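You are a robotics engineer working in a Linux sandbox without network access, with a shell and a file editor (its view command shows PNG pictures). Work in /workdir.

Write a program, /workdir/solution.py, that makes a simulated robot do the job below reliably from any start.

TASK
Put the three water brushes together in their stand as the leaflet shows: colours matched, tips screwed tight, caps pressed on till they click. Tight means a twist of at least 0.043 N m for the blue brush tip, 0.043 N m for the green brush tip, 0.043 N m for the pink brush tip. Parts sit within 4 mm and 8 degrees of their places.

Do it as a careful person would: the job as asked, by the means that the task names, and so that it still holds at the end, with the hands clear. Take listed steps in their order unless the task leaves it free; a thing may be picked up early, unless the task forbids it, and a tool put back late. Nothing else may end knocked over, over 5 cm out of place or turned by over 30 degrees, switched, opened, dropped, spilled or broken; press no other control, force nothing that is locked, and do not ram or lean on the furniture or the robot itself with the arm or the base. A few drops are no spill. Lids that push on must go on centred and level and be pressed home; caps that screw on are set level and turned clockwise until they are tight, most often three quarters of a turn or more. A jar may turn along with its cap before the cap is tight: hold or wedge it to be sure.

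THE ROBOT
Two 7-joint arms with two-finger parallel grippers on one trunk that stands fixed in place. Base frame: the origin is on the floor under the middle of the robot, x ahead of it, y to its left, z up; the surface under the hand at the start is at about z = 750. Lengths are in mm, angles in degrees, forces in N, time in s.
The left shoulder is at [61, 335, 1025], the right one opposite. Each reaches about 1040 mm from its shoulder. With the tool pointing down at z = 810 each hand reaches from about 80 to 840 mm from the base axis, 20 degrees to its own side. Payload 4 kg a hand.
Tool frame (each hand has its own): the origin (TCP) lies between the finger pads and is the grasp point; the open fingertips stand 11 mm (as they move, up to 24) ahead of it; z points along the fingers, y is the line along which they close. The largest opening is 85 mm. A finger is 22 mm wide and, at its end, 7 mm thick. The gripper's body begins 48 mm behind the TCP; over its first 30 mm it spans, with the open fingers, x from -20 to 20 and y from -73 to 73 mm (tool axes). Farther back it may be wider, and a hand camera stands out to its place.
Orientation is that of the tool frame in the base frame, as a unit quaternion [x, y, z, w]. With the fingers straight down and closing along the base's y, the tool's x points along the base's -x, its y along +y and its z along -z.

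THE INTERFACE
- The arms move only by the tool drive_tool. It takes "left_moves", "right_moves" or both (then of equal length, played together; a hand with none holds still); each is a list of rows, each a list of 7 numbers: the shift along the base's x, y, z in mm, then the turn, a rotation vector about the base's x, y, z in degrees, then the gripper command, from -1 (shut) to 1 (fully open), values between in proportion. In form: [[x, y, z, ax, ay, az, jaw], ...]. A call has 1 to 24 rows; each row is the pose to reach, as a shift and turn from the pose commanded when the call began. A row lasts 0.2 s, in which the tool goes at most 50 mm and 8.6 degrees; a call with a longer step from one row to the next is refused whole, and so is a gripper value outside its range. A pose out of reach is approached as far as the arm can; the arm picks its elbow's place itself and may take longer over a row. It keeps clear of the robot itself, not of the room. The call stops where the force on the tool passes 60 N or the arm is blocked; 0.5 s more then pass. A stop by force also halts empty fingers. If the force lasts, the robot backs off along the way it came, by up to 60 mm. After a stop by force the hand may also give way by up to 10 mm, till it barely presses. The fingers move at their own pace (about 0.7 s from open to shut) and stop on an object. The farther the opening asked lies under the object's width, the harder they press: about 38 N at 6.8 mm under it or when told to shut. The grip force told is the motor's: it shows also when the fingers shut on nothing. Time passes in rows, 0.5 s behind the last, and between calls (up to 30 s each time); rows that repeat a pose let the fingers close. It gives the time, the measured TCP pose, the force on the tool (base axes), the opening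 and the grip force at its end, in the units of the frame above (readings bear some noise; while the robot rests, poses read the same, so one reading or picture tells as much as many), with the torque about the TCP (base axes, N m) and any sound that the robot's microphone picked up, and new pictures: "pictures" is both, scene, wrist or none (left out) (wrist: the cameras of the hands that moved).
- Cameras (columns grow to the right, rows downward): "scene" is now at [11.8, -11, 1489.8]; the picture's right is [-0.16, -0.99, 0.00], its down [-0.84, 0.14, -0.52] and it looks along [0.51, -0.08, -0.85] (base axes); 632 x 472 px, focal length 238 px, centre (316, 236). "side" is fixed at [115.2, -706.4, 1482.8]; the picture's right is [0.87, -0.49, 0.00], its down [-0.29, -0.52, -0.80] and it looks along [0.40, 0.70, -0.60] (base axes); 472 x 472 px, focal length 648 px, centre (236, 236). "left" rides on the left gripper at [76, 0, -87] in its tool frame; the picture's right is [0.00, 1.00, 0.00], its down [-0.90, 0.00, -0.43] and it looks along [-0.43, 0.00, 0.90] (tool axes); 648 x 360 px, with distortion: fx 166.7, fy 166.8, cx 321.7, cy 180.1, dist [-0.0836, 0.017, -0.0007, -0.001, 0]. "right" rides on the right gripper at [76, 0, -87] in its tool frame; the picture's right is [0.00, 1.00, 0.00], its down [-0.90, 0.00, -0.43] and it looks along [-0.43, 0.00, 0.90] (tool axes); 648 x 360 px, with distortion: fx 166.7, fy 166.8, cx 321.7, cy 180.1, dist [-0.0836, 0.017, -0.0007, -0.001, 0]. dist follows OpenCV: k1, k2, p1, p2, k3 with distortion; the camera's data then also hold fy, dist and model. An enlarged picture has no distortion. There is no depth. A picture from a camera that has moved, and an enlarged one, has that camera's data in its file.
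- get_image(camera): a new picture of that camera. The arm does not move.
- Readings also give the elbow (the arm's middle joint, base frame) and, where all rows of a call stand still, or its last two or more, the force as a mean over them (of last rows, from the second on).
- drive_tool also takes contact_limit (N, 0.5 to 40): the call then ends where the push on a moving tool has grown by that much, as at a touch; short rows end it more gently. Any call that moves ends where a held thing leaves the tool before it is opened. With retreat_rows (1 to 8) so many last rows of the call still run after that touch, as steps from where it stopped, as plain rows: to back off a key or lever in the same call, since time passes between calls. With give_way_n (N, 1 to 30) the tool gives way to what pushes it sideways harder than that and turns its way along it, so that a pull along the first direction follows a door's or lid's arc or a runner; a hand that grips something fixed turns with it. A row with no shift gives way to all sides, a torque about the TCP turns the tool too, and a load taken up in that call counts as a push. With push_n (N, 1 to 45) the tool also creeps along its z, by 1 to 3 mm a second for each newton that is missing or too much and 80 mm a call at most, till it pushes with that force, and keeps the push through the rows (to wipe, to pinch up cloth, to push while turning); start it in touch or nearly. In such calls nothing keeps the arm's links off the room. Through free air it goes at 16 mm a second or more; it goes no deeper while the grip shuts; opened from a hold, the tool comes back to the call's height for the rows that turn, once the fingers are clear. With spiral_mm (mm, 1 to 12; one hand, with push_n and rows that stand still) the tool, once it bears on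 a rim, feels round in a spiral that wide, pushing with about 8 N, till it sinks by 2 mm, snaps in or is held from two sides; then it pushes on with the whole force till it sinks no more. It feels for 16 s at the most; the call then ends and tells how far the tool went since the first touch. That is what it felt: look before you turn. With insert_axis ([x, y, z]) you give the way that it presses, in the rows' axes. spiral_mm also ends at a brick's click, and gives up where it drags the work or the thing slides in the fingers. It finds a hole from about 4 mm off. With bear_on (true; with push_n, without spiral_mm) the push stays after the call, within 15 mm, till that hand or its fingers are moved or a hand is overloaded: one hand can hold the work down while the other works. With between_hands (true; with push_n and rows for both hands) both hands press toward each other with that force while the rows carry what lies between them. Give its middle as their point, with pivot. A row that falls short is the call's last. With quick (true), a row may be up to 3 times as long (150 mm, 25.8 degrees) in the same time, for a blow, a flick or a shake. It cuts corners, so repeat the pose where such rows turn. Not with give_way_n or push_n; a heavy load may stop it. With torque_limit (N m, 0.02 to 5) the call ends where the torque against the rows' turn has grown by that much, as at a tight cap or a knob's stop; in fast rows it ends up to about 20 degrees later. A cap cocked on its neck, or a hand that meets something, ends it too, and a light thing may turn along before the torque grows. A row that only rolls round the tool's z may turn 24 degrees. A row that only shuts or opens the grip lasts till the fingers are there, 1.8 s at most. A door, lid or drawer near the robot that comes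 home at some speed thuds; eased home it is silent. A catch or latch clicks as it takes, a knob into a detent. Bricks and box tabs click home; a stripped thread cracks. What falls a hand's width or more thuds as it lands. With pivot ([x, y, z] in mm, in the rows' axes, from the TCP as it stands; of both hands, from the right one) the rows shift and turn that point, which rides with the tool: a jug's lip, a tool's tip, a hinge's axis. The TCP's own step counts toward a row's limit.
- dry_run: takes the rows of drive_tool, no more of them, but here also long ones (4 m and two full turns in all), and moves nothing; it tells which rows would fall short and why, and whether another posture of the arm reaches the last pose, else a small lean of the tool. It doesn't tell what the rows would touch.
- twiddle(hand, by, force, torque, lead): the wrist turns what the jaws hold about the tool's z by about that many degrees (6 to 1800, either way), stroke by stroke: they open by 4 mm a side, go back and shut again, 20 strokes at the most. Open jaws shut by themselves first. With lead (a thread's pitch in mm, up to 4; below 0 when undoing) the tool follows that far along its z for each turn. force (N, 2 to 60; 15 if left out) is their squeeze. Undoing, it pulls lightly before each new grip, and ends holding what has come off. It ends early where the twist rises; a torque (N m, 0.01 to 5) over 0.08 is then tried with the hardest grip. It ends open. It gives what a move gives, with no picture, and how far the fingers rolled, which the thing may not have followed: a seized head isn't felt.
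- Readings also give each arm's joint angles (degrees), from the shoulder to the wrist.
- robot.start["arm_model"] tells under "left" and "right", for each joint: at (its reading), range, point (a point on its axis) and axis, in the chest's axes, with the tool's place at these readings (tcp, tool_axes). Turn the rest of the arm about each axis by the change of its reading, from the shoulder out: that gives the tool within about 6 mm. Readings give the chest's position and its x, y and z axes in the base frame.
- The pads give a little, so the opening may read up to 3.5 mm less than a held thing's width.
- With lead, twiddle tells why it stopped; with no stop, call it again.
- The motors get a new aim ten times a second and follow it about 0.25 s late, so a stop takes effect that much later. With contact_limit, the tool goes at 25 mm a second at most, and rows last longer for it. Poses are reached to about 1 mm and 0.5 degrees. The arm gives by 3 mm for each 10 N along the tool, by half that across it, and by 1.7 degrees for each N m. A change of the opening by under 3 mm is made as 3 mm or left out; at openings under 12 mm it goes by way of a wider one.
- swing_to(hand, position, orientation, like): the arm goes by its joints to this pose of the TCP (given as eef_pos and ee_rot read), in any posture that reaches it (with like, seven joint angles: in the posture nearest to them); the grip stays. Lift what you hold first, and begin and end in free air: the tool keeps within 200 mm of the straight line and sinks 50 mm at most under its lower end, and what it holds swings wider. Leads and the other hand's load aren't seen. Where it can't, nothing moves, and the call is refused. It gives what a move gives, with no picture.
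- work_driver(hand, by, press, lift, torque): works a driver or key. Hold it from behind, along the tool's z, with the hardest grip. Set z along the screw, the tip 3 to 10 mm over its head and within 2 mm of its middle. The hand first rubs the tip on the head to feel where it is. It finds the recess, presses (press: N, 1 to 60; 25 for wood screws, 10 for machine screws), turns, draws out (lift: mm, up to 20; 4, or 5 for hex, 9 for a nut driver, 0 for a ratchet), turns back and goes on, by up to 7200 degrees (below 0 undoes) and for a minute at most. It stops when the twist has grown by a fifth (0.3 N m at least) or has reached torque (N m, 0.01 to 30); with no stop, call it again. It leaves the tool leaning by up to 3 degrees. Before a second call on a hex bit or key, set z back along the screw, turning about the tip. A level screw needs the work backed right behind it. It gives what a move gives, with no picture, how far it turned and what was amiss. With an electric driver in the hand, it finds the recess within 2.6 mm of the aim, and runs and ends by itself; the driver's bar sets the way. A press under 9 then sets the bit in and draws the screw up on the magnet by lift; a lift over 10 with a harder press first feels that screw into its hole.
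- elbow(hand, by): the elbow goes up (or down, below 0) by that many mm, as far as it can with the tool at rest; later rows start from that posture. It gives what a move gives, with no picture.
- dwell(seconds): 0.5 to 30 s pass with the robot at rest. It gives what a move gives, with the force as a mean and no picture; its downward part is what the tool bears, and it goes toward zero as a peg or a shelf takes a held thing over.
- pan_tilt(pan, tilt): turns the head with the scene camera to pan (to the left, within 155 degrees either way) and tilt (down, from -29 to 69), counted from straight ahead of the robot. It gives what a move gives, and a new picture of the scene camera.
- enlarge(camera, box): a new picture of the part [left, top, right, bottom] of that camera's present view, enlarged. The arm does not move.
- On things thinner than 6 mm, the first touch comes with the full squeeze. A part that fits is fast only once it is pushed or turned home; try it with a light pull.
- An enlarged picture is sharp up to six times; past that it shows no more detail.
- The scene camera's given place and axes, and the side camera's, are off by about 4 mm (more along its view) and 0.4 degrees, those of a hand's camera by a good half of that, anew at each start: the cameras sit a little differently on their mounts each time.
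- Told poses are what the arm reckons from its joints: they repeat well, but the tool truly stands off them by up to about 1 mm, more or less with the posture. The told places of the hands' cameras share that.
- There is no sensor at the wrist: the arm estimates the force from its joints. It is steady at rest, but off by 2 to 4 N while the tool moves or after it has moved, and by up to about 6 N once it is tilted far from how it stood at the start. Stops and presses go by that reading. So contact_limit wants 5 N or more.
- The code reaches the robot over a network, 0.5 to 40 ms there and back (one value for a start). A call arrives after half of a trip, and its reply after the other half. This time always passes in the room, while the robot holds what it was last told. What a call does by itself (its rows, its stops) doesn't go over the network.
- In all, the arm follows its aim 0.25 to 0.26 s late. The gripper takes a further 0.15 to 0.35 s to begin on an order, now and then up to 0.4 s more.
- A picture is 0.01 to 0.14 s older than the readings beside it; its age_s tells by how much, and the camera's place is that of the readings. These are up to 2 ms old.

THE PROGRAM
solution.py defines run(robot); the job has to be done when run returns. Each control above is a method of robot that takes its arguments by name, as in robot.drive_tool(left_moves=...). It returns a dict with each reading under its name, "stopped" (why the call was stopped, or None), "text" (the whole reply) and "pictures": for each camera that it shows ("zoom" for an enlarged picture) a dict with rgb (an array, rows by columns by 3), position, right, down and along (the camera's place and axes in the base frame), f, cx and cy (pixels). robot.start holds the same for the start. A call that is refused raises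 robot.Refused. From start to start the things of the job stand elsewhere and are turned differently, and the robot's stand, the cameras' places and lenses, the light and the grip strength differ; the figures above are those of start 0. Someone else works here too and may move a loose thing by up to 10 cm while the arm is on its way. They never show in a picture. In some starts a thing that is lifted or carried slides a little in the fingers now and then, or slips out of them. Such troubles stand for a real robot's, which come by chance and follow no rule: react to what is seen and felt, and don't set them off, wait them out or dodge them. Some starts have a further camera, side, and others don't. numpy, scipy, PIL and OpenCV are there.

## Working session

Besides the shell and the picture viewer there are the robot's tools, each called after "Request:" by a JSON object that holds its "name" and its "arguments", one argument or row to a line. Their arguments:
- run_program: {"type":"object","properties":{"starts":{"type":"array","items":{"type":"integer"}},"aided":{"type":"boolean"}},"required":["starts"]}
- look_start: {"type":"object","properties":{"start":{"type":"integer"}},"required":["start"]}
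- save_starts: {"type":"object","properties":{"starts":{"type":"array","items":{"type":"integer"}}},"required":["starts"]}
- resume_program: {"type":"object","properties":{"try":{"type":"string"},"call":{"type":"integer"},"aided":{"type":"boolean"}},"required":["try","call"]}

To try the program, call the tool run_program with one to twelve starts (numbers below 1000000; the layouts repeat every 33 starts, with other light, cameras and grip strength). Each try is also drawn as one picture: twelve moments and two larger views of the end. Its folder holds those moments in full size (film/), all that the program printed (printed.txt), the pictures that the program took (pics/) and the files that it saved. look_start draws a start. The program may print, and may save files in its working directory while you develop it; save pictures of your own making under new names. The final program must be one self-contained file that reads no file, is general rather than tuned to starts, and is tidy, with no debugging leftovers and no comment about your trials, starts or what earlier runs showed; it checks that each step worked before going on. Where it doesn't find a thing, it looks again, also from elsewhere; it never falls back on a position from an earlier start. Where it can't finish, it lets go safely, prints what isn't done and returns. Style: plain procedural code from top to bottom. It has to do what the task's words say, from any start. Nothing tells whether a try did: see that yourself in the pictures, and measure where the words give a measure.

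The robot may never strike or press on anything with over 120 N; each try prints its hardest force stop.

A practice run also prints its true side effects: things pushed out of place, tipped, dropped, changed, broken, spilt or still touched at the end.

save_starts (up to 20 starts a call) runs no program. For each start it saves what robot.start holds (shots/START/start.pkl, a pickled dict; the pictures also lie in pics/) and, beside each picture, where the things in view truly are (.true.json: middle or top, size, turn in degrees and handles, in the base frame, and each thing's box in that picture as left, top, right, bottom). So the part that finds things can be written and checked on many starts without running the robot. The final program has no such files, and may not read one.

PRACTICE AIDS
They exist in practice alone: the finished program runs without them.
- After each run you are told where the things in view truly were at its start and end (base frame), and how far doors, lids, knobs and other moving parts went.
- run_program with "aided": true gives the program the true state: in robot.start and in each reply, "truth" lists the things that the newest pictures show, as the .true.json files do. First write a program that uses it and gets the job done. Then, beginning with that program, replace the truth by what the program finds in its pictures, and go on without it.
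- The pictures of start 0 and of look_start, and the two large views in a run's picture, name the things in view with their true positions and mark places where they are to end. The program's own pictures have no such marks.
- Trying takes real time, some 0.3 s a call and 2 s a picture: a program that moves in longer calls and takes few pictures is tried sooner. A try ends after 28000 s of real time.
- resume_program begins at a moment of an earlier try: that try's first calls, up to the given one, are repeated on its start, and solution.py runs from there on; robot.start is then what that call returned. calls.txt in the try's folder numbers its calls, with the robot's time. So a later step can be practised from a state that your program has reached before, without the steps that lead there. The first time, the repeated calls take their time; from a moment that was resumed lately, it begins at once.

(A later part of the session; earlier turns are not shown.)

```bash
cd /workdir && ls && ls dev dev/src && wc -l dev/src/*.py && ls runs | tail -30
```

```text
__pycache__
dev
lay.py
pics
runs
shots
solution.py
start0
dev:
all.py
build.sh
exp0.py
exp1.py
exp10.py
exp2.py
exp3.py
exp4.py
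exp5.py
exp6.py
exp7.py
exp8.py
exp9.py
f.py
g.sh
h.py
k.py
kin0.py
lib.py
lib0.py
log.py
m.py
m_side_a.png
m_side_b.png
mont.py
o.png
o2.png
src
sub.py
t1.py
t10.py
t11.py
t12.py
t13.py
t14.py
t15.py
t16.py
t17.py
t2.py
t3.py
t4.py
t5.py
t6.py
t7.py
t8.py
t9.py
tv.py

dev/src:
10_head.py
15_things.py
20_arms.py
30_move.py
40_see.py
50_find.py
60_survey.py
70_plan.py
80_work.py
90_main.py
  115 dev/src/10_head.py
  156 dev/src/15_things.py
  165 dev/src/20_arms.py
  183 dev/src/30_move.py
  317 dev/src/40_see.py
  189 dev/src/50_find.py
  227 dev/src/60_survey.py
  203 dev/src/70_plan.py
  257 dev/src/80_work.py
  100 dev/src/90_main.py
 1912 total
019_start1
019_start12
019_start13
019_start14
019_start15
019_start16
019_start4
019_start5
019_start6
019_start7
019_start8
019_start9
020_start0
021_start0
022_start1
022_start2
022_start3
022_start4
022_start5
022_start6
023_start10
023_start12
023_start13
023_start14
023_start15
023_start2
023_start5
023_start7
023_start8
023_start9
```

```bash
cd /workdir && cat dev/src/10_head.py dev/src/15_things.py dev/src/20_arms.py
```

```text
"""Puts three water brushes together in their stand: barrels, then tips, then caps.

Lengths are in mm, angles in degrees, places in the base frame unless a name says otherwise.
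A part's own frame has its origin in its lower end and its z toward its upper end.
"""
import functools
import itertools

import cv2
import numpy as np
from scipy.spatial import ConvexHull
from scipy.spatial.transform import Rotation

HANDS = ("left", "right")
OTHER = {"left": "right", "right": "left"}
SIDE = {"left": 1, "right": -1}
KINDS = ("barrel", "tip", "cap")
COLOURS = ("blue", "green", "pink")
EX, EY, UP = np.eye(3)

# The gripper.
FULL_OPENING = 85.2
FINGER_END = 24.4
HAND_CAMERA = np.array([76.0, 0.0, -87.0])


class Setback(Exception):
    """A step did not work; the message says what was seen or felt."""


# ---------------------------------------------------------------- geometry

def unit(v):
    v = np.asarray(v, float)
    return v / np.linalg.norm(v, axis=-1, keepdims=True)


def norm(v):
    return np.linalg.norm(v, axis=-1)


def heading(degrees):
    a = np.radians(degrees)
    return np.stack([np.cos(a), np.sin(a), 0.0 * a], -1)


def bearing(v):
    return np.degrees(np.arctan2(v[..., 1], v[..., 0]))


def combinations(*choices):
    """One array for each list of choices; together they hold every combination."""
    return np.array(list(itertools.product(*choices)), float).T


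def angle_between(a, b):
    return np.degrees(np.arccos(np.clip(np.sum(unit(a) * unit(b), -1), -1, 1)))


def turn(axis, degrees):
    """Rotation matrices about one axis."""
    x, y, z = unit(axis)
    k = np.array([[0, -z, y], [z, 0, -x], [-y, x, 0]])
    a = np.radians(np.asarray(degrees, float))[..., None, None]
    return np.eye(3) + np.sin(a) * k + (1 - np.cos(a)) * (k @ k)


def rotvec(R):
    return Rotation.from_matrix(R).as_rotvec(degrees=True)


def from_rotvec(v):
    return Rotation.from_rotvec(v, degrees=True).as_matrix()


def frame(z, x):
    """Axes with the given z, and x as near to the given one as can be."""
    z = unit(z)
    x = unit(x - z * np.sum(x * z, -1, keepdims=True))
    return np.stack([x, np.cross(z, x), z], -1)


def upright(axis):
    """The least rotation that makes this axis point up."""
    k = np.cross(axis, UP)
    return turn(k, angle_between(axis, UP)) if norm(k) > 1e-9 else np.eye(3)


def box(p, R, half):
    return {"p": np.asarray(p, float), "R": R, "half": np.asarray(half, float)}


def rod(p, R, radius, low, high):
    """A cylinder round the z of frame (p, R), from height low to height high."""
    return box(p + R[:, 2] * (low + high) / 2, R, [radius, (high - low) / 2])


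def distance(points, solid):
    """Signed distance of points from a box or a rod."""
    d = np.abs((points - solid["p"]) @ solid["R"])
    if len(solid["half"]) == 2:
        d = np.stack([np.hypot(d[..., 0], d[..., 1]), d[..., 2]], -1)
    d = d - solid["half"]
    return norm(np.maximum(d, 0)) + np.minimum(d.max(-1), 0)


def clearance(centres, radii, solids):
    """Least gap between each set of balls and the solids; gaps over 80 mm count as 80."""
    gap = np.full(centres.shape[:-2], 80.0)
    if centres.size:
        low, high = centres.reshape(-1, 3).min(0), centres.reshape(-1, 3).max(0)
        for solid in solids:
            if norm(np.clip(solid["p"], low, high) - solid["p"]) < norm(solid["half"]) + np.max(radii) + 80:
                gap = np.minimum(gap, (distance(centres, solid) - radii).min(-1))
    return gap


# ---------------------------------------------------------------- the things of the set
# The board's frame lies in the middle of its front edge, with x toward the leaflet.
# The stand's frame lies in its middle socket's mouth, with x away from the dots and y toward blue.
# SEATS are the heights over a barrel's lower end at which parts rest before they are screwed or pressed.

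BOARD_WIDTH, BOARD_DEPTH, BOARD_THICKNESS = 460.0, 520.0, 12.0
TABLE_HEIGHT, TABLE_RIM = 750.0, 30.0
PEGS = [(x, y, radius) for x in (75.0, 145.0, 215.0) for y, radius in ((200.0, 3.5), (-200.0, 6.5))]
PEG_HEIGHT = 12.0
LEAFLET_FOOT, LEAFLET_WIDTH, LEAFLET_LENGTH, LEAFLET_LEAN = 320.0, 420.0, 324.0, 35.0
STAND_HALF = np.array([36.0, 105.0, 18.0])
SOCKETS = {"blue": 65 * EY, "green": 0 * EY, "pink": -65 * EY}
DOT_OFFSET, SOCKET_DEPTH = -23 * EX, 30.0
LENGTHS = {"barrel": 99.0, "cap": 61.0, "blue": 39.0, "green": 43.0, "pink": 46.0}
SEATS = {"barrel": 0.0, "tip": 95.0, "cap": 87.0}
THREAD_TRAVEL = 3.0
TUFTS = {"blue": 1.6, "green": 2.3, "pink": 2.9}
BODY_MIDDLES = {"barrel": 42.0, "tip": 12.5, "cap": 30.5}
WIDTHS = {"barrel": 16.0, "tip": 13.0, "cap": 18.8}


def length(part):
    return LENGTHS[part["colour"] if part["kind"] == "tip" else part["kind"]]


def middle(part):
    return part["p"] + part["R"][:, 2] * length(part) / 2


def piece(points, paint):
    """A convex piece of a thing; the paint says how its outline is told from what lies behind."""
    hull = ConvexHull(points)
    centre = points.mean(0)
    return {"points": points[hull.vertices], "planes": np.unique(hull.equations.round(5), axis=0), "paint": paint,
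            "centre": centre, "reach": norm(points - centre).max()}


def lathe(profile, paint, at=(0, 0, 0)):
    """A round piece from (height, radius) pairs."""
    ring = heading(np.arange(0, 360, 12))
    return piece(np.concatenate([radius * ring + height * UP for height, radius in profile]) + at, paint)


def corners(low, high):
    return np.array([[x, y, z] for x in (low[0], high[0]) for y in (low[1], high[1]) for z in (low[2], high[2])], float)


def block(low, high, paint, rounding=0.0):
    ball = unit([[x, y, z] for x in range(-2, 3) for y in range(-2, 3) for z in range(-2, 3) if 2 in np.abs([x, y, z])])
    inner = corners(np.add(low, rounding), np.subtract(high, rounding))
    return piece((inner[:, None] + rounding * ball).reshape(-1, 3), paint)


@functools.cache
def shape(kind, colour):
    """The pieces of a thing, in its own frame."""
    if kind == "barrel":
        return [block([-8, -8, 0], [8, 8, 84], colour, 2.5), lathe([(84, 6.7), (90.4, 6.7), (91.2, 6.0)], "white"),
                lathe([(91.2, 3.85), (96.7, 3.85), (99.2, 2.8)], "white")]
    if kind == "tip":
        end, tuft = LENGTHS[colour], TUFTS[colour]
        return [lathe([(0, 6.5), (16, 6.5), (28, tuft + 0.7)], colour),
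                lathe([(28, 0.9 * tuft), (28 + 0.25 * (end - 28), tuft), (end - 0.5, 0.25)], "white")]
    if kind == "cap":
        return [lathe([(0, 9.4), (5, 9.4)], "white"), lathe([(5, 9.0), (55, 9.0)], "clear"),
                lathe([(55, 9.0), (58.5, 9.0), (61, 7.0)], "white")]
    if kind == "stand":
        dots = [lathe([(0, 8), (0.1, 8)], name, SOCKETS[name] + DOT_OFFSET) for name in COLOURS]
        return dots + [block(STAND_HALF * [-1, -1, -2], STAND_HALF * [1, 1, 0], "brown")]
    if kind == "board":
        sheet = corners([0, -LEAFLET_WIDTH / 2, 0], [4, LEAFLET_WIDTH / 2, LEAFLET_LENGTH]) @ turn(EY, LEAFLET_LEAN).T
        pegs = [lathe([(0, radius), (PEG_HEIGHT, radius)], "brown", (x, y, 0)) for x, y, radius in PEGS]
        return [block([0, -BOARD_WIDTH / 2, -BOARD_THICKNESS], [BOARD_DEPTH, BOARD_WIDTH / 2, 0], "wood"),
                piece(sheet + LEAFLET_FOOT * EX, None)] + pegs
    y, end = FULL_OPENING / 2 + 0.3, finger_end(FULL_OPENING)
    arc = np.radians(np.arange(0, 91, 15))
    rim = np.c_[6 + 5 * np.cos(arc), 0 * arc, end - 5 + 5 * np.sin(arc)]
    pad = np.concatenate([rim, rim * [-1, 1, 1], [[11, 0, end - 37.5], [-11, 0, end - 37.5]]])
    pad = np.concatenate([pad + y * EY, pad + (y + 1.5) * EY])
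    return [piece(pad, "dark"), piece(pad * [1, -1, 1], "dark")]


def thing(kind, p, R, colour=None, state="loose", brush=None):
    """A part's state is loose, held, set (on a brush, named by its colour) or done."""
    return {"kind": kind, "colour": colour, "p": np.asarray(p, float), "R": R, "state": state, "brush": brush}


def in_stand(job, brush=None):
    return [part for part in job["parts"] if part["brush"] and brush in (None, part["brush"])]


def placed(job, kind, brush):
    return next((part for part in in_stand(job, brush) if part["kind"] == kind), None)


def loose(job):
    return [part for part in job["parts"] if part["state"] == "loose"]


def all_but(job, parts):
    return [part for part in job["parts"] if not any(part is other for other in parts)]


def upper_end(part):
    return part["p"] + part["R"][:, 2] * length(part)


def name_of(part):
    return " ".join(word for word in (part["colour"], part["kind"]) if word)


def part_solids(part):
    p, R = part["p"], part["R"]
    if part["kind"] == "barrel":
        return [box(p + 42 * R[:, 2], R, [8, 8, 42]), rod(p, R, 6.5, 84, 91), rod(p, R, 4, 91, 99)]
    if part["kind"] == "tip":
        return [rod(p, R, 6.5, 0, 19), rod(p, R, 5, 19, 28), rod(p, R, 2.5, 28, length(part))]
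    return [rod(p, R, 9.3, 0, length(part))]


def leaflet_solid(job):
    """The leaflet and the easel behind it."""
    board = job["board"]
    R = board["R"] @ turn(EY, LEAFLET_LEAN)
    half = np.array([75, LEAFLET_WIDTH / 2 + 3, LEAFLET_LENGTH / 2 + 3])
    return box(board["p"] + LEAFLET_FOOT * board["R"][:, 0] + R @ [half[0] - 4, 0, half[2]], R, half)


def floor_solids(job):
    """The table and the board, on which things lie."""
    solids = [box([0, 0, job["table_z"] - 500], np.eye(3), [3000, 3000, 500])]
    board = job["board"]
    if board is not None:
        half = np.array([BOARD_DEPTH, BOARD_WIDTH, BOARD_THICKNESS]) / 2
        solids.append(box(board["p"] + board["R"] @ (half * [1, 0, -1]), board["R"], half))
    return solids


def standing_solids(job, without=None):
    """All that stands or lies on the table and the board, but for what is held and the part named."""
    board, stand, solids = job["board"], job["stand"], []
    if board is not None:
        solids += [rod(board["p"] + board["R"] @ [x, y, 0], board["R"], radius, 0, PEG_HEIGHT) for x, y, radius in PEGS]
        solids.append(leaflet_solid(job))
    if stand is not None:
        solids.append(box(stand["p"] - STAND_HALF[2] * UP, stand["R"], STAND_HALF))
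    for part in job["parts"]:
        if part is not without and part["state"] != "held":
            solids += part_solids(part)
    return solids


def room_solids(job, without=None):
    return floor_solids(job) + standing_solids(job, without)


# ---------------------------------------------------------------- the arms' kinematics

def learn_arm(start, hand):
    """The arm's joints and tool as they stand with all joint angles at zero."""
    model = start["arm_model"][hand]
    points = np.array(list(model["point"]) + [model["tcp"]], float)
    axes = np.array(model["axis"], float)
    tool = np.array(model["tool_axes"], float).T
    for i in range(7):
        R = turn(axes[i], -model["at"][i])
        points[i + 1:] = (points[i + 1:] - points[i]) @ R.T + points[i]
        axes[i + 1:] = axes[i + 1:] @ R.T
        tool = R @ tool
    return {"points": points + start["chest position"], "axes": np.round(axes), "tool": np.round(tool),
            "range": np.array(model["range"], float)}


def chain(arm, q):
    """For rows of joint angles: the joints' places (the last is the TCP), their axes, the tool's axes."""
    q = np.atleast_2d(q)
    R = np.broadcast_to(np.eye(3), (len(q), 3, 3))
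    places, axes = [np.broadcast_to(arm["points"][0], (len(q), 3))], []
    for i in range(7):
        axes.append(R @ arm["axes"][i])
        R = R @ turn(arm["axes"][i], q[:, i])
        places.append(places[-1] + R @ (arm["points"][i + 1] - arm["points"][i]))
    return np.stack(places, 1), np.stack(axes, 1), R @ arm["tool"]


def follow(arm, q, p, R, steps=5):
    """Moves postures by the least joint motion till the tool is at (p, R); also tells which get there."""
    q = np.array(np.atleast_2d(q), float)
    for _ in range(steps):
        places, axes, tool = chain(arm, q)
        miss = np.c_[(p - places[:, 7]) / 300, np.radians(rotvec(R @ tool.transpose(0, 2, 1)))]
        J = np.concatenate([np.cross(axes, places[:, 7:] - places[:, :7]) / 300, axes], 2)
        step = J @ np.linalg.solve(J.transpose(0, 2, 1) @ J + 1e-4 * np.eye(6), miss[..., None])
        q += np.degrees(np.clip(step[..., 0], -0.4, 0.4))
    return q, (norm(miss) < 0.004) & (joint_room(arm, q) > 2)


def joint_room(arm, q):
    """Degrees that the joint nearest to its end has left."""
    return np.minimum(q - arm["range"][:, 0], arm["range"][:, 1] - q).min(-1)


def postures(arm, p, R, swivels=(-55, -35, -17, 0, 17, 35, 55)):
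    """Elbow-up postures for many tool poses: (which pose, joint angles)."""
    p, R = np.reshape(p, (-1, 3)), np.reshape(R, (-1, 3, 3))
    heights = arm["points"][[1, 3, 5, 7], 2]
    upper, fore, hand = np.diff(heights)
    wrist = p - hand * R[:, :, 2] - np.r_[arm["points"][0, :2], heights[0]]
    which = np.repeat(np.flatnonzero((norm(wrist) < upper + fore - 4) & (norm(wrist) > 250)), len(swivels))
    swivel = np.radians(np.resize(swivels, len(which)))[:, None]
    wrist, span = wrist[which], norm(wrist[which])[:, None]
    axes = frame(wrist, UP + 0.01 * EX)
    along = (upper ** 2 - fore ** 2 + span ** 2) / (2 * span)
    out = np.cos(swivel) * axes[:, :, 0] + np.sin(swivel) * axes[:, :, 1]
    elbow = along * axes[:, :, 2] + np.sqrt(upper ** 2 - along ** 2) * out
    found = []
    for shoulder in (1, -1):
        q1, q2 = bearing(shoulder * elbow), shoulder * angle_between(elbow, UP)
        R2 = turn(UP, q1) @ turn(EY, q2)
        forearm = np.einsum("nji,nj->ni", R2, wrist - elbow)
        q3, q4 = bearing(forearm), angle_between(forearm, UP)
        rest = (R2 @ turn(UP, q3) @ turn(EY, q4)).transpose(0, 2, 1) @ R[which] @ arm["tool"].T
        for bend in (1, -1):
            q5, q6 = bearing(bend * rest[:, :, 2]), bend * angle_between(rest[:, :, 2], UP)
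            q7 = bearing(bend * rest[:, 2] * [-1, 1, 1])
            found.append(np.c_[q1, q2, q3, q4, q5, q6, q7] * arm["axes"].sum(1))
    which, q = np.tile(which, 4), np.concatenate(found)
    keep = joint_room(arm, q) > 4
    if not keep.any():
        return which[keep], q[keep]
    which = which[keep]
    q, reached = follow(arm, q[keep], p[which], R[which], 4)
    return which[reached], q[reached]


def awkwardness(arm, q):
    """Cost of postures near a joint's end, with a straight wrist or elbow, or with the elbow swung low."""
    q = np.atleast_2d(q)
    return (4 * np.maximum(22 - joint_room(arm, q), 0) + 3 * np.maximum(25 - np.abs(q[:, 5]), 0)
            + 2 * np.maximum(35 - q[:, 3], 0) + 0.5 * np.maximum(np.abs(q[:, 1]) - 55, 0)
            + 1.5 * np.maximum(12 - np.abs(q[:, 1]), 0) + 0.15 * np.abs(q[:, 0]) + 0.1 * np.abs(q[:, 4]))


def joint_travel(q0, q1):
    d = np.abs(q1 - q0) * [1.3, 1.3, 1.2, 1.2, 1.0, 1.0, 0.8]
    return 0.6 * d.max(-1) + 0.4 * norm(d)


# ---------------------------------------------------------------- the robot's outline

def finger_end(opening):
    """How far the fingertips stand ahead of the TCP."""
    return FINGER_END - 57 + np.sqrt(57 ** 2 - (opening / 2 - 6.4) ** 2)


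def hand_balls(opening, fine=False):
    """Balls (x, y, z, radius; tool frame) that cover the hand; fine ones follow the fingers closely."""
    y, z = opening / 2, finger_end(opening)
    if fine:
        finger = [(x, y + 3.5, z - back, 3.5) for x in (-8, -3, 3, 8) for back in (3.2, 8, 14, 20, 27, 34)]
        finger += [(x, y + out, z - 0.2, 0.2) for x in (-10.8, -4, 4, 10.8) for out in (0.2, 6.8)]
        finger += [(x, y + 9.5 + 0.3 * back, z - 9.5 - back, 3.5) for x in (-4.5, 4.5) for back in (0, 5, 10, 16, 22)]
        finger += [(x, y + out, z - back, 9) for x in (-5, 5) for out, back in ((8, 42), (18, 42), (27, 47))]
        finger += [(x, 0.6 * y + 37, z - 64, 12) for x in (-3, 3)] + [(x, 14, -62, 15) for x in (-6, 6)]
    else:
        finger = [(0, y + 4, z - 10, 13), (0, y + 7, z - 27, 14), (0, y + 19, z - 47, 19), (0, 0.6 * y + 35, z - 66, 18),
                  (0, 16, -68, 25)]
    finger = np.array(finger + [(0, 0.25 * y + 50, z - 90, 16), (0, 22, -85, 24), (58, 28, -151, 28)], float)
    body = [(0, 0, -back, 42) for back in (122, 150, 185, 220, 255)]
    body += [(-42, 0, -92, 19), (-42, 0, -110, 19), (80, 0, -97, 22), (52, 0, -113, 13), (58, 0, -151, 28)]
    return np.concatenate([finger, finger * [1, -1, 1, 1], body])


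def arm_balls(arm, q, tool_balls):
    """Centres and radii of balls that cover the arm and what is fixed to its tool."""
    places, _, R = chain(arm, q)
    links = [places[:, 1] + t * (places[:, 3] - places[:, 1]) for t in np.linspace(0.3, 1, 5)]
    links += [places[:, 3] + t * (places[:, 5] - places[:, 3]) for t in np.linspace(0.2, 1, 5)]
    tool = places[:, 7:] + tool_balls[:, :3] @ R.transpose(0, 2, 1)
    return np.concatenate([np.stack(links, 1), tool], 1), np.r_[[56] * 5, [50] * 4, 58, tool_balls[:, 3]]


def ball_gap(centres, radii, other_centres, other_radii):
    """Least gap between each set of balls and one other set."""
    square = (centres ** 2).sum(-1)[..., None] + (other_centres ** 2).sum(-1) - 2 * centres @ other_centres.T
    return (np.sqrt(np.maximum(square, 0)) - radii[:, None] - other_radii).min((-1, -2))


def trunk_solids(job):
    """The mast, the head and the arms' feet."""
    solids = [rod(np.array([-40.0, 0, 0]), np.eye(3), 45, 700, 1450), rod(np.zeros(3), np.eye(3), 110, 1420, 1580)]
    for hand in HANDS:
        shoulder = job["arm"][hand]["points"][1]
        solids.append(rod(shoulder, np.eye(3), 55, -300, 50))
    return solids


def tool_balls(job, hand):
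    """The hand as it is now, with what it holds."""
    balls = hand_balls(job["now"][hand + "_width"])
    part = job["held"].get(hand)
    if part is not None:
        heights = np.linspace(6, length(part) - 6, 5)[:, None]
        balls = np.r_[balls, np.c_[part["grip_p"] + heights * part["grip_R"][:, 2], np.full(5, 11.0)]]
    return balls


def free_room(job, hand, q, balls, alone=False):
    """Least gap of postures to the room, the trunk and the other arm (if alone, as that stands when parked)."""
    other = OTHER[hand]
    other_q = job["parked"][other] if alone else joints(job, other)
    other_centres, other_radii = arm_balls(job["arm"][other], other_q, tool_balls(job, other))
    centres, radii = arm_balls(job["arm"][hand], q, balls)
    gap = np.minimum(clearance(centres[:, 9:], radii[9:], room_solids(job)),
                     clearance(centres[:, 4:], radii[4:], trunk_solids(job)) - 15)
    gap = np.minimum(gap, (centres[:, :9, 2] - radii[:9]).min(1) - job["table_z"] - 60)
    if job["board"] is not None:
        gap = np.minimum(gap, clearance(centres[:, :9], radii[:9], [leaflet_solid(job)]))
    return np.minimum(gap, ball_gap(centres, radii, other_centres[0], other_radii) - 20)
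```

```bash
cd /workdir && cat dev/src/30_move.py dev/src/60_survey.py
```

```text
# ---------------------------------------------------------------- moving

def note(job, reply):
    """Keeps the newest readings."""
    job["now"].update({name: value for name, value in reply.items() if name != "pictures"})
    if reply.get("heard"):
        job["heard"] += " %s" % reply["heard"]
    for hand, part in job["held"].items():
        p, R = tool_pose(job, hand)
        part["p"], part["R"] = p + R @ part["grip_p"], R @ part["grip_R"]
    return reply


def joints(job, hand):
    return np.array(job["now"][hand + "_joint angles"], float)


def tool_pose(job, hand):
    now = job["now"]
    return np.array(now[hand + "_eef_pos"], float), Rotation.from_quat(now[hand + "_ee_rot"]).as_matrix()


def jaw_for(opening):
    return float(np.clip(2 * opening / FULL_OPENING - 1, -1, 1))


def set_jaw(job, hand, opening):
    """Drives the fingers to an opening and returns the opening that they reach."""
    job["jaw"][hand] = jaw_for(opening)
    note(job, job["robot"].drive_tool(**{hand + "_moves": [[0, 0, 0, 0, 0, 0, job["jaw"][hand]]]}))
    return job["now"][hand + "_width"]


def drive(job, hand, p, R=None, step=25.0, rest=0, **options):
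    """Moves the tool in a straight line, by step mm a row; returns the last reply."""
    p0, R0 = job["aim"][hand]
    R = R0 if R is None else R
    shift, swing = p - p0, rotvec(R @ R0.T)
    count = int(max(norm(shift) / step, norm(swing) / 6)) + 1
    calls = -(-count // (24 - rest))
    count = -(-count // calls)
    shares = np.minimum(np.arange(1, count + rest + 1), count)[:, None] / (count * calls)
    rows = np.c_[shares * shift, shares * swing, np.full(len(shares), job["jaw"][hand])].tolist()
    for call in range(calls):
        reply = note(job, job["robot"].drive_tool(**{hand + "_moves": rows}, **options))
        if reply["stopped"]:
            break
    at, axes = tool_pose(job, hand)
    if reply["stopped"] or norm(at - p) > 6 or norm(rotvec(axes @ R.T)) > 3:
        share = (at - p0) @ shift / max(shift @ shift, 1e-6)
        on_line = p0 + share * shift, from_rotvec(np.clip(share, 0, 1) * swing) @ R0
        close = norm(at - on_line[0]) < 2.5 and norm(rotvec(axes @ on_line[1].T)) < 1.5
        job["aim"][hand] = on_line if close else (at, axes)
    else:
        job["aim"][hand] = p, R
    return reply


def go(job, hand, p, R=None, **options):
    """A straight move that has to get there."""
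    reply = drive(job, hand, p, R, **options)
    if reply["stopped"] or norm(tool_pose(job, hand)[0] - p) > 3:
        raise Setback("the %s hand did not get where it should: %s" % (hand, reply["stopped"] or "out of reach"))


def between(q0, q1, count):
    return q0[..., None, :] + np.linspace(0, 1, count)[:, None] * (q1 - q0)[..., None, :]


def find_way(job, hand, goal, margin=18.0):
    """Postures that lead to the goal through free air, keeping the tool near its straight line."""
    arm, start, balls = job["arm"][hand], joints(job, hand), tool_balls(job, hand)
    ends = chain(arm, [start, goal])[0][:, 7]
    end_gaps = np.minimum(free_room(job, hand, [start, goal], balls) - 1.5, margin)
    straight_weight = 1.0 if job["held"].get(hand) is not None else 0.25
    random = job["random"]
    for tries, spread, stops in ((1, 0, 1), (120, 14, 2), (250, 28, 2), (400, 45, 3)):
        ways = np.repeat(between(start, goal, stops + 2)[None], tries, 0)
        ways[:, 1:-1] += spread * (random.normal(size=(tries, 1, 7)) + 0.5 * random.normal(size=(tries, stops, 7)))
        if spread:
            pulled = ways[:tries * 2 // 3, 1:-1]
            wanted = between(ends[0], ends[1], stops + 2)[1:-1] + random.uniform(0, 5 * spread, (len(pulled), 1, 1)) * UP
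            pulled[:] = bring_tcp(arm, pulled.reshape(-1, 7), wanted.reshape(-1, 3)).reshape(pulled.shape)
        ways = ways[(joint_room(arm, ways[:, 1:-1]) > 2).all(1)]
        path = between(ways[:, :-1], ways[:, 1:], 6).reshape(len(ways), -1, 7)
        tcp = chain(arm, path.reshape(-1, 7))[0][:, 7].reshape(len(ways), -1, 3)
        detour = norm(np.diff(tcp, axis=1)).sum(1) - norm(ends[1] - ends[0])
        cost = joint_travel(ways[:, :-1], ways[:, 1:]).sum(1) + straight_weight * detour
        cost += awkwardness(arm, ways[:, 1:-1].reshape(-1, 7)).reshape(len(ways), stops).sum(1)
        if not spread and straight_weight * detour.max(initial=0) > 90:
            continue
        for way in ways[np.argsort(cost)[:150]]:
            path = np.concatenate([between(a, b, int(joint_travel(a, b) / 1.5) + 2) for a, b in zip(way, way[1:])])
            needed = np.minimum(margin, np.minimum(end_gaps[0] + 0.8 * joint_travel(path, start),
                                                   end_gaps[1] + 0.8 * joint_travel(path, goal)))
            if all((free_room(job, hand, path[::n], balls) >= needed[::n]).all() for n in (7, 1)):
                return way if spread else way[[0, -1]]
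    raise Setback("no free way for the %s arm" % hand)


def bring_tcp(arm, q, p):
    """Moves postures till the TCP is at p, however the tool points."""
    for _ in range(6):
        places, axes, _ = chain(arm, q)
        J = np.cross(axes, places[:, 7:] - places[:, :7])
        step = J @ np.linalg.solve(J.transpose(0, 2, 1) @ J + 400 * np.eye(3), (p - places[:, 7])[..., None])
        q = q + np.degrees(np.clip(step[..., 0], -0.3, 0.3))
    return q


def swing(job, hand, q):
    """Goes by the joints to a posture; tells whether the arm agreed to."""
    places, _, R = chain(job["arm"][hand], q)
    try:
        reply = note(job, job["robot"].swing_to(hand=hand, position=places[0, 7].tolist(), like=q.tolist(),
                                                orientation=Rotation.from_matrix(R[0]).as_quat().tolist()))
    except job["robot"].Refused:
        return False
    job["aim"][hand] = tool_pose(job, hand) if reply["stopped"] else (places[0, 7], R[0])
    if reply["stopped"]:
        raise Setback("the %s arm was stopped on its way: %s" % (hand, reply["stopped"]))
    return True


def is_short_leg(arm, path):
    """Whether the tool bulges and sinks so little along a path that the arm takes it in one swing."""
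    tcp = chain(arm, path)[0][:, 7]
    return (norm(tcp - between(tcp[0], tcp[-1], len(tcp))).max() < 80 and tcp[[0, -1], 2].min() - tcp[:, 2].min() < 25
            and np.abs(path[-1] - path[0]).max() < 150)


def swing_through(job, hand, way):
    """Follows a way of postures leg by leg, with stops at easy postures; tells whether the arm kept to it."""
    arm = job["arm"][hand]
    for q0, q1 in zip(way, way[1:]):
        path = between(q0, q1, 21)
        while len(path) > 1:
            stops = [1] + [i for i in range(2, len(path)) if is_short_leg(arm, path[:i + 1])]
            cost = np.r_[awkwardness(arm, path[:-1]), 0] - 6 * np.arange(len(path))
            stop = next((i for i in sorted(stops, key=lambda i: cost[i])[:9:2] if swing(job, hand, path[i])), None)
            if stop is None or np.abs(joints(job, hand) - path[stop]).max() > 20:
                return False
            path = path[stop:]
    return True


def travel(job, hand, goal):
    """Takes the arm to a posture through free air."""
    for margin in (18.0, 26.0, 36.0):
        if joint_travel(joints(job, hand), goal) < 0.7 or swing_through(job, hand, find_way(job, hand, goal, margin)):
            return
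        note(job, job["robot"].dwell(seconds=0.5))
    raise Setback("the %s arm did not take the way that was planned" % hand)


def best_posture(job, hand, p, R, extra_cost=0.0, margin=18.0):
    """The easiest free posture for any of the tool poses."""
    arm, p, R = job["arm"][hand], np.reshape(p, (-1, 3)), np.reshape(R, (-1, 3, 3))
    extra_cost, best, least = np.broadcast_to(extra_cost, len(p)), None, np.inf
    for poses in np.array_split(np.argsort(extra_cost), -(-len(p) // 40)):
        if extra_cost[poses[0]] > least - 50:
            break
        which, q = postures(arm, p[poses], R[poses])
        cost = extra_cost[poses][which] + awkwardness(arm, q) + 0.4 * joint_travel(joints(job, hand), q)
        for batch in np.array_split(np.argsort(cost), len(q) // 60 + 1):
            batch = batch[cost[batch] < least]
            free = batch[free_room(job, hand, q[batch], tool_balls(job, hand)) > margin] if len(batch) else []
            if len(free):
                best, least = q[free[0]], cost[free[0]]
    if best is None:
        raise Setback("the %s arm can't reach a pose that is needed" % hand)
    return best


def park(job, hand):
    """Takes the hand to its own side, out of the other's way and out of the head's view."""
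    if hand not in job["parked"]:
        p = np.tile([230.0, 560.0 * SIDE[hand], job["table_z"] + 330], (8, 1))
        job["parked"][hand] = best_posture(job, hand, p, frame(np.tile(-UP, (8, 1)), heading(np.arange(8) * 45.0)))
    if joint_travel(joints(job, hand), job["parked"][hand]) > 8:
        travel(job, hand, job["parked"][hand])


# ---------------------------------------------------------------- looking about

def begin(robot):
    job = {"robot": robot, "now": {}, "heard": "", "held": {}, "parked": {}, "cameras": {},
           "table_z": TABLE_HEIGHT, "board": None, "stand": None, "parts": [], "mistaken": [],
           "random": np.random.default_rng(0)}
    note(job, robot.start)
    job["arm"] = {hand: learn_arm(robot.start, hand) for hand in HANDS}
    job["aim"] = {hand: tool_pose(job, hand) for hand in HANDS}
    job["jaw"] = {hand: 1.0 for hand in HANDS}
    for name in HANDS + ("scene",):
        learn_camera(job, name, robot.start["pictures"][name])
    return job


def trusted(pictures, doubt=0.01):
    """The pictures, with another doubt (mm) about their camera's place."""
    return [picture | {"doubt": doubt} for picture in pictures]


def calibrate(job, hand):
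    """Learns how far a hand's camera stands off its told place, from where it sees the open pads."""
    p, R = tool_pose(job, hand)
    pictures = trusted([look(job, hand, p + side * (FULL_OPENING / 2 + 3) * R[:, 1], 24) for side in (1, -1)])
    pads = thing("pads", p, R)
    fit(job, [leeway([pads], pictures, p, R, [3, 3, 3], [0.2, 0.2, 0.2])], 6)
    if pads["match"] > 0.55:
        job["cameras"][hand]["error"] += (p - pads["p"]) @ camera_now(job, hand)[1]
    return pads["match"] > 0.55


def turn_head(job, point):
    camera = job["cameras"]["scene"]
    ray = point - camera["p"]
    reply = note(job, job["robot"].pan_tilt(pan=float(bearing(ray)), tilt=float(min(angle_between(ray, UP) - 90, 68))))
    camera["p"], camera["R"] = camera_pose(reply["pictures"]["scene"])
    return as_picture(job, "scene", reply["pictures"]["scene"])


def on_board(job, x, y):
    return job["board"]["p"] + job["board"]["R"] @ [x, y, 0]


def work_area(job):
    return np.array([on_board(job, x, y) for x in (-TABLE_RIM, 450) for y in (-420, 420)])


def around(job, point, half):
    return point + corners([-half, -half, 0], [half, half, 0]) @ job["board"]["R"].T


def nearer_first(job, point):
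    """The hands, in the order of their fitness for work at a point."""
    out = {hand: joint_travel(joints(job, hand), job["parked"][hand]) > 8 for hand in HANDS}
    return sorted(HANDS, key=lambda hand: norm(point - job["arm"][hand]["points"][1]) - 80 * out[hand])


def bring_camera(job, point, far, part=None):
    """Takes a hand's camera to where it looks down on a point from about far mm; returns that hand."""
    lean, way, spin, pitch, more = combinations((0, 15, 30), range(0, 360, 60), range(0, 360, 45), (0, 18), (0, 45, 100))
    rays = np.sin(np.radians(lean))[:, None] * heading(way) - np.cos(np.radians(lean))[:, None] * UP
    R = frame(rays, heading(spin)) @ turn(EY, pitch)
    p = point - (far + more)[:, None] * rays - R @ HAND_CAMERA
    sight = clearance(point - np.arange(40, 160, 20)[:, None] * rays[:, None], 0, standing_solids(job, part))
    cost = 1.2 * lean + 0.6 * more + 4 * np.maximum(20 - sight, 0) + job["random"].uniform(0, 15, len(p))
    keep = (lean > 0) | (way == 0)
    for hand in nearer_first(job, point):
        try:
            park(job, OTHER[hand])
            travel(job, hand, best_posture(job, hand, p[keep], R[keep], cost[keep]))
            return hand
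        except Setback:
            continue
    raise Setback("no hand's camera can be brought over a place")


def find_board(job):
    for pan in (0, 45, -45, 90, -90):
        job["board"] = spot_board(job, turn_head(job, 480 * heading(pan) + job["table_z"] * UP))
        if job["board"] is not None:
            turn_head(job, work_area(job).mean(0))
            pictures = look_over(job, "scene", work_area(job), 4.5)
            if fit_fixtures(job, [job["board"]], trusted(pictures), 10, 0, 12) > 0.25:
                return pictures
    raise Setback("the board was not found")


def find_stand(job, pictures):
    """Finds the stand anew, wherever it is now; what is in it has gone along."""
    pose, stand = spot_stand(job, pictures), job["stand"]
    if pose is None:
        return False
    if stand is None:
        stand = job["stand"] = thing("stand", *pose)
    R = pose[1] @ stand["R"].T
    for one in in_stand(job) + [stand]:
        one["p"], one["R"] = pose[0] + R @ (one["p"] - stand["p"]), R @ one["R"]
    return fit_fixtures(job, [stand], trusted(pictures), 5, 0, 4) > 0.3


def stand_stays(job, pictures):
    """Whether the stand's dots and barrels, as far as they are in sight, show their colours where they should."""
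    stand, alike = job["stand"], []
    for picture in pictures:
        marks = [(stand["p"] + stand["R"] @ (SOCKETS[name] + DOT_OFFSET), name) for name in COLOURS]
        marks += [(middle(part) + 12 * UP + 16 * unit(picture["p"] - middle(part) - 12 * UP), part["colour"])
                  for part in in_stand(job) if part["kind"] == "barrel"]
        points = np.array([point for point, _ in marks])
        pixels, depth = project(picture, points)
        shown = in_picture(picture, pixels, 6) & (depth > 30) & ~hidden(picture, points, known_things(job))
        colours = colours_at(picture["rgb"], pixels[None])[0]
        alike += [likeness(colours[i], marks[i][1]) > 0.25 for i in np.flatnonzero(shown)]
    return 2 * sum(alike) + 1 > len(alike)


def check_stand(job, pictures=()):
    """Finds the stand anew if someone has moved it; tells whether it has stayed."""
    if stand_stays(job, [*pictures, look(job, "scene", job["stand"]["p"], 125)]):
        return True
    if not find_stand(job, [look(job, "scene", job["stand"]["p"], 220)]):
        for hand in HANDS:
            park(job, hand)
        if not find_stand(job, look_over(job, "scene", work_area(job), 4.5)):
            hand = bring_camera(job, on_board(job, 200, 0), 300)
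            if not find_stand(job, look_over(job, hand, around(job, on_board(job, 160, 0), 220), 2.6)):
                raise Setback("the stand was not found")
    return False


def missing(job):
    """Kind and colour of each part whose place isn't known."""
    wanted = [(kind, colour) for kind in ("barrel", "tip") for colour in COLOURS] + 3 * [("cap", None)]
    for part in job["parts"]:
        wanted.remove((part["kind"], part["colour"]))
    return wanted


def add_parts(job, pictures, area):
    for kind, colour in dict.fromkeys(missing(job)):
        for part in spot_parts(job, pictures, kind, colour, 8 if kind == "cap" else 2, area):
            doubts = sum(name == name_of(part) and norm(point - middle(part)) < 25 for name, point in job["mistaken"])
            if (kind, colour) in missing(job) and not overlaps(job, part) and part["match"] > LEAST_MATCH[kind] + 0.1 * doubts:
                job["parts"].append(part)


def first_survey(job):
    """Finds the board and the stand, learns where the head's camera truly is, and spots the parts."""
    for hand in HANDS:
        done = calibrate(job, hand)
        park(job, hand)
        if not done:
            calibrate(job, hand)
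    far = find_board(job)
    find_stand(job, far)
    hand = bring_camera(job, on_board(job, 200, 0), 300)
    near = look_over(job, hand, np.array([on_board(job, x, y) for x in (-20, LEAFLET_FOOT) for y in (-260, 260)]), 2.6)
    fit_fixtures(job, [job["board"]], trusted(near), 10, 4, 14)
    if not find_stand(job, near):
        raise Setback("the stand was not found")
    fit_fixtures(job, [job["board"], job["stand"]], trusted(near), 2, 1, 2)
    job["table_z"] = job["board"]["p"][2] - BOARD_THICKNESS
    doubted = trusted(far, 8.0)
    fixtures = [fixture_leeway(job, one, doubted, 0, 0) for one in (job["board"], job["stand"])]
    shift = fit(job, fixtures, 14)["shifts"][viewpoint(far[0])]
    job["cameras"]["scene"]["error"] += shift @ job["cameras"]["scene"]["R"]
    add_parts(job, [picture | {"p": picture["p"] + shift} for picture in far], work_area(job))
    add_parts(job, near, work_area(job))


def loose_part(job, kind, brush):
    """Of the known loose parts that a brush can use, the one nearest to the stand; or None."""
    parts = [part for part in loose(job) if part["kind"] == kind and part["colour"] in (None, brush)]
    return min(parts, key=lambda part: norm(middle(part) - job["stand"]["p"]), default=None)


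def survey(job, kind, brush):
    """Looks for all loose parts anew, from one viewpoint after another, till it has one that a brush can use."""
    for hand in HANDS:
        park(job, hand)
    job["parts"] = all_but(job, loose(job))
    pictures = look_over(job, "scene", work_area(job), 4.5)
    add_parts(job, pictures, work_area(job))
    for x, y in ((200, 0), (90, 220), (90, -220), (290, 200), (290, -200), (60, 0), (300, 0), (200, 380), (200, -380)):
        if loose_part(job, kind, brush) is not None:
            return
        try:
            hand = bring_camera(job, on_board(job, x, y), 260)
        except Setback:
            continue
        area = around(job, on_board(job, x, y), 190)
        add_parts(job, look_over(job, hand, area, 2.6), area)
    if loose_part(job, kind, brush) is None:
        job["mistaken"] = []
        raise Setback("it was not found")


def fit_around(job, part, pictures):
    """Fits a loose part and its neighbours; returns the job with the board as it is seen there."""
    near = [one for one in loose(job) if norm(middle(one) - middle(part)) < 110]
    local = job | {"board": job["board"].copy()}
    groups = [lying_leeway(one, pictures, 3.0) for one in near] + [fixture_leeway(local, local["board"], pictures, 0.7, 0.3)]
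    fit(local, groups, 3.0)
    return local


def examine(job, part):
    """Takes a close look at a loose part, to learn just how it lies; returns the picture."""
    kind, colour = part["kind"], part["colour"]
    hand = bring_camera(job, middle(part), 150, part)
    pictures = [look(job, hand, middle(part), 45 + length(part) / 4)]
    check_stand(job, pictures)
    centre, axis = part["p"] + BODY_MIDDLES[kind] * part["R"][:, 2], unit(part["R"][:, 2] * [1, 1, 0] + 1e-6)
    job["parts"] = all_but(job, [part])
    guesses = [guess for slide in ((0, 6, -6) if kind == "cap" else (0,))
               for guess in lying(job, kind, colour, pictures[0]["p"], centre + slide * axis, axis)]
    guesses += spot_parts(job, pictures, kind, colour, 1, around(job, centre, 25))
    best = best_guess(job, [part.copy()] + guesses, pictures, 4.0, 6)
    if best["match"] < LEAST_MATCH[kind]:
        job["mistaken"].append((name_of(part), middle(part)))
        raise Setback("the %s is not where it was seen" % name_of(part))
    part.update(best)
    job["parts"].append(part)
    add_parts(job, pictures, around(job, centre, 60))
    fit_around(job, part, pictures)
    return pictures[0]
```

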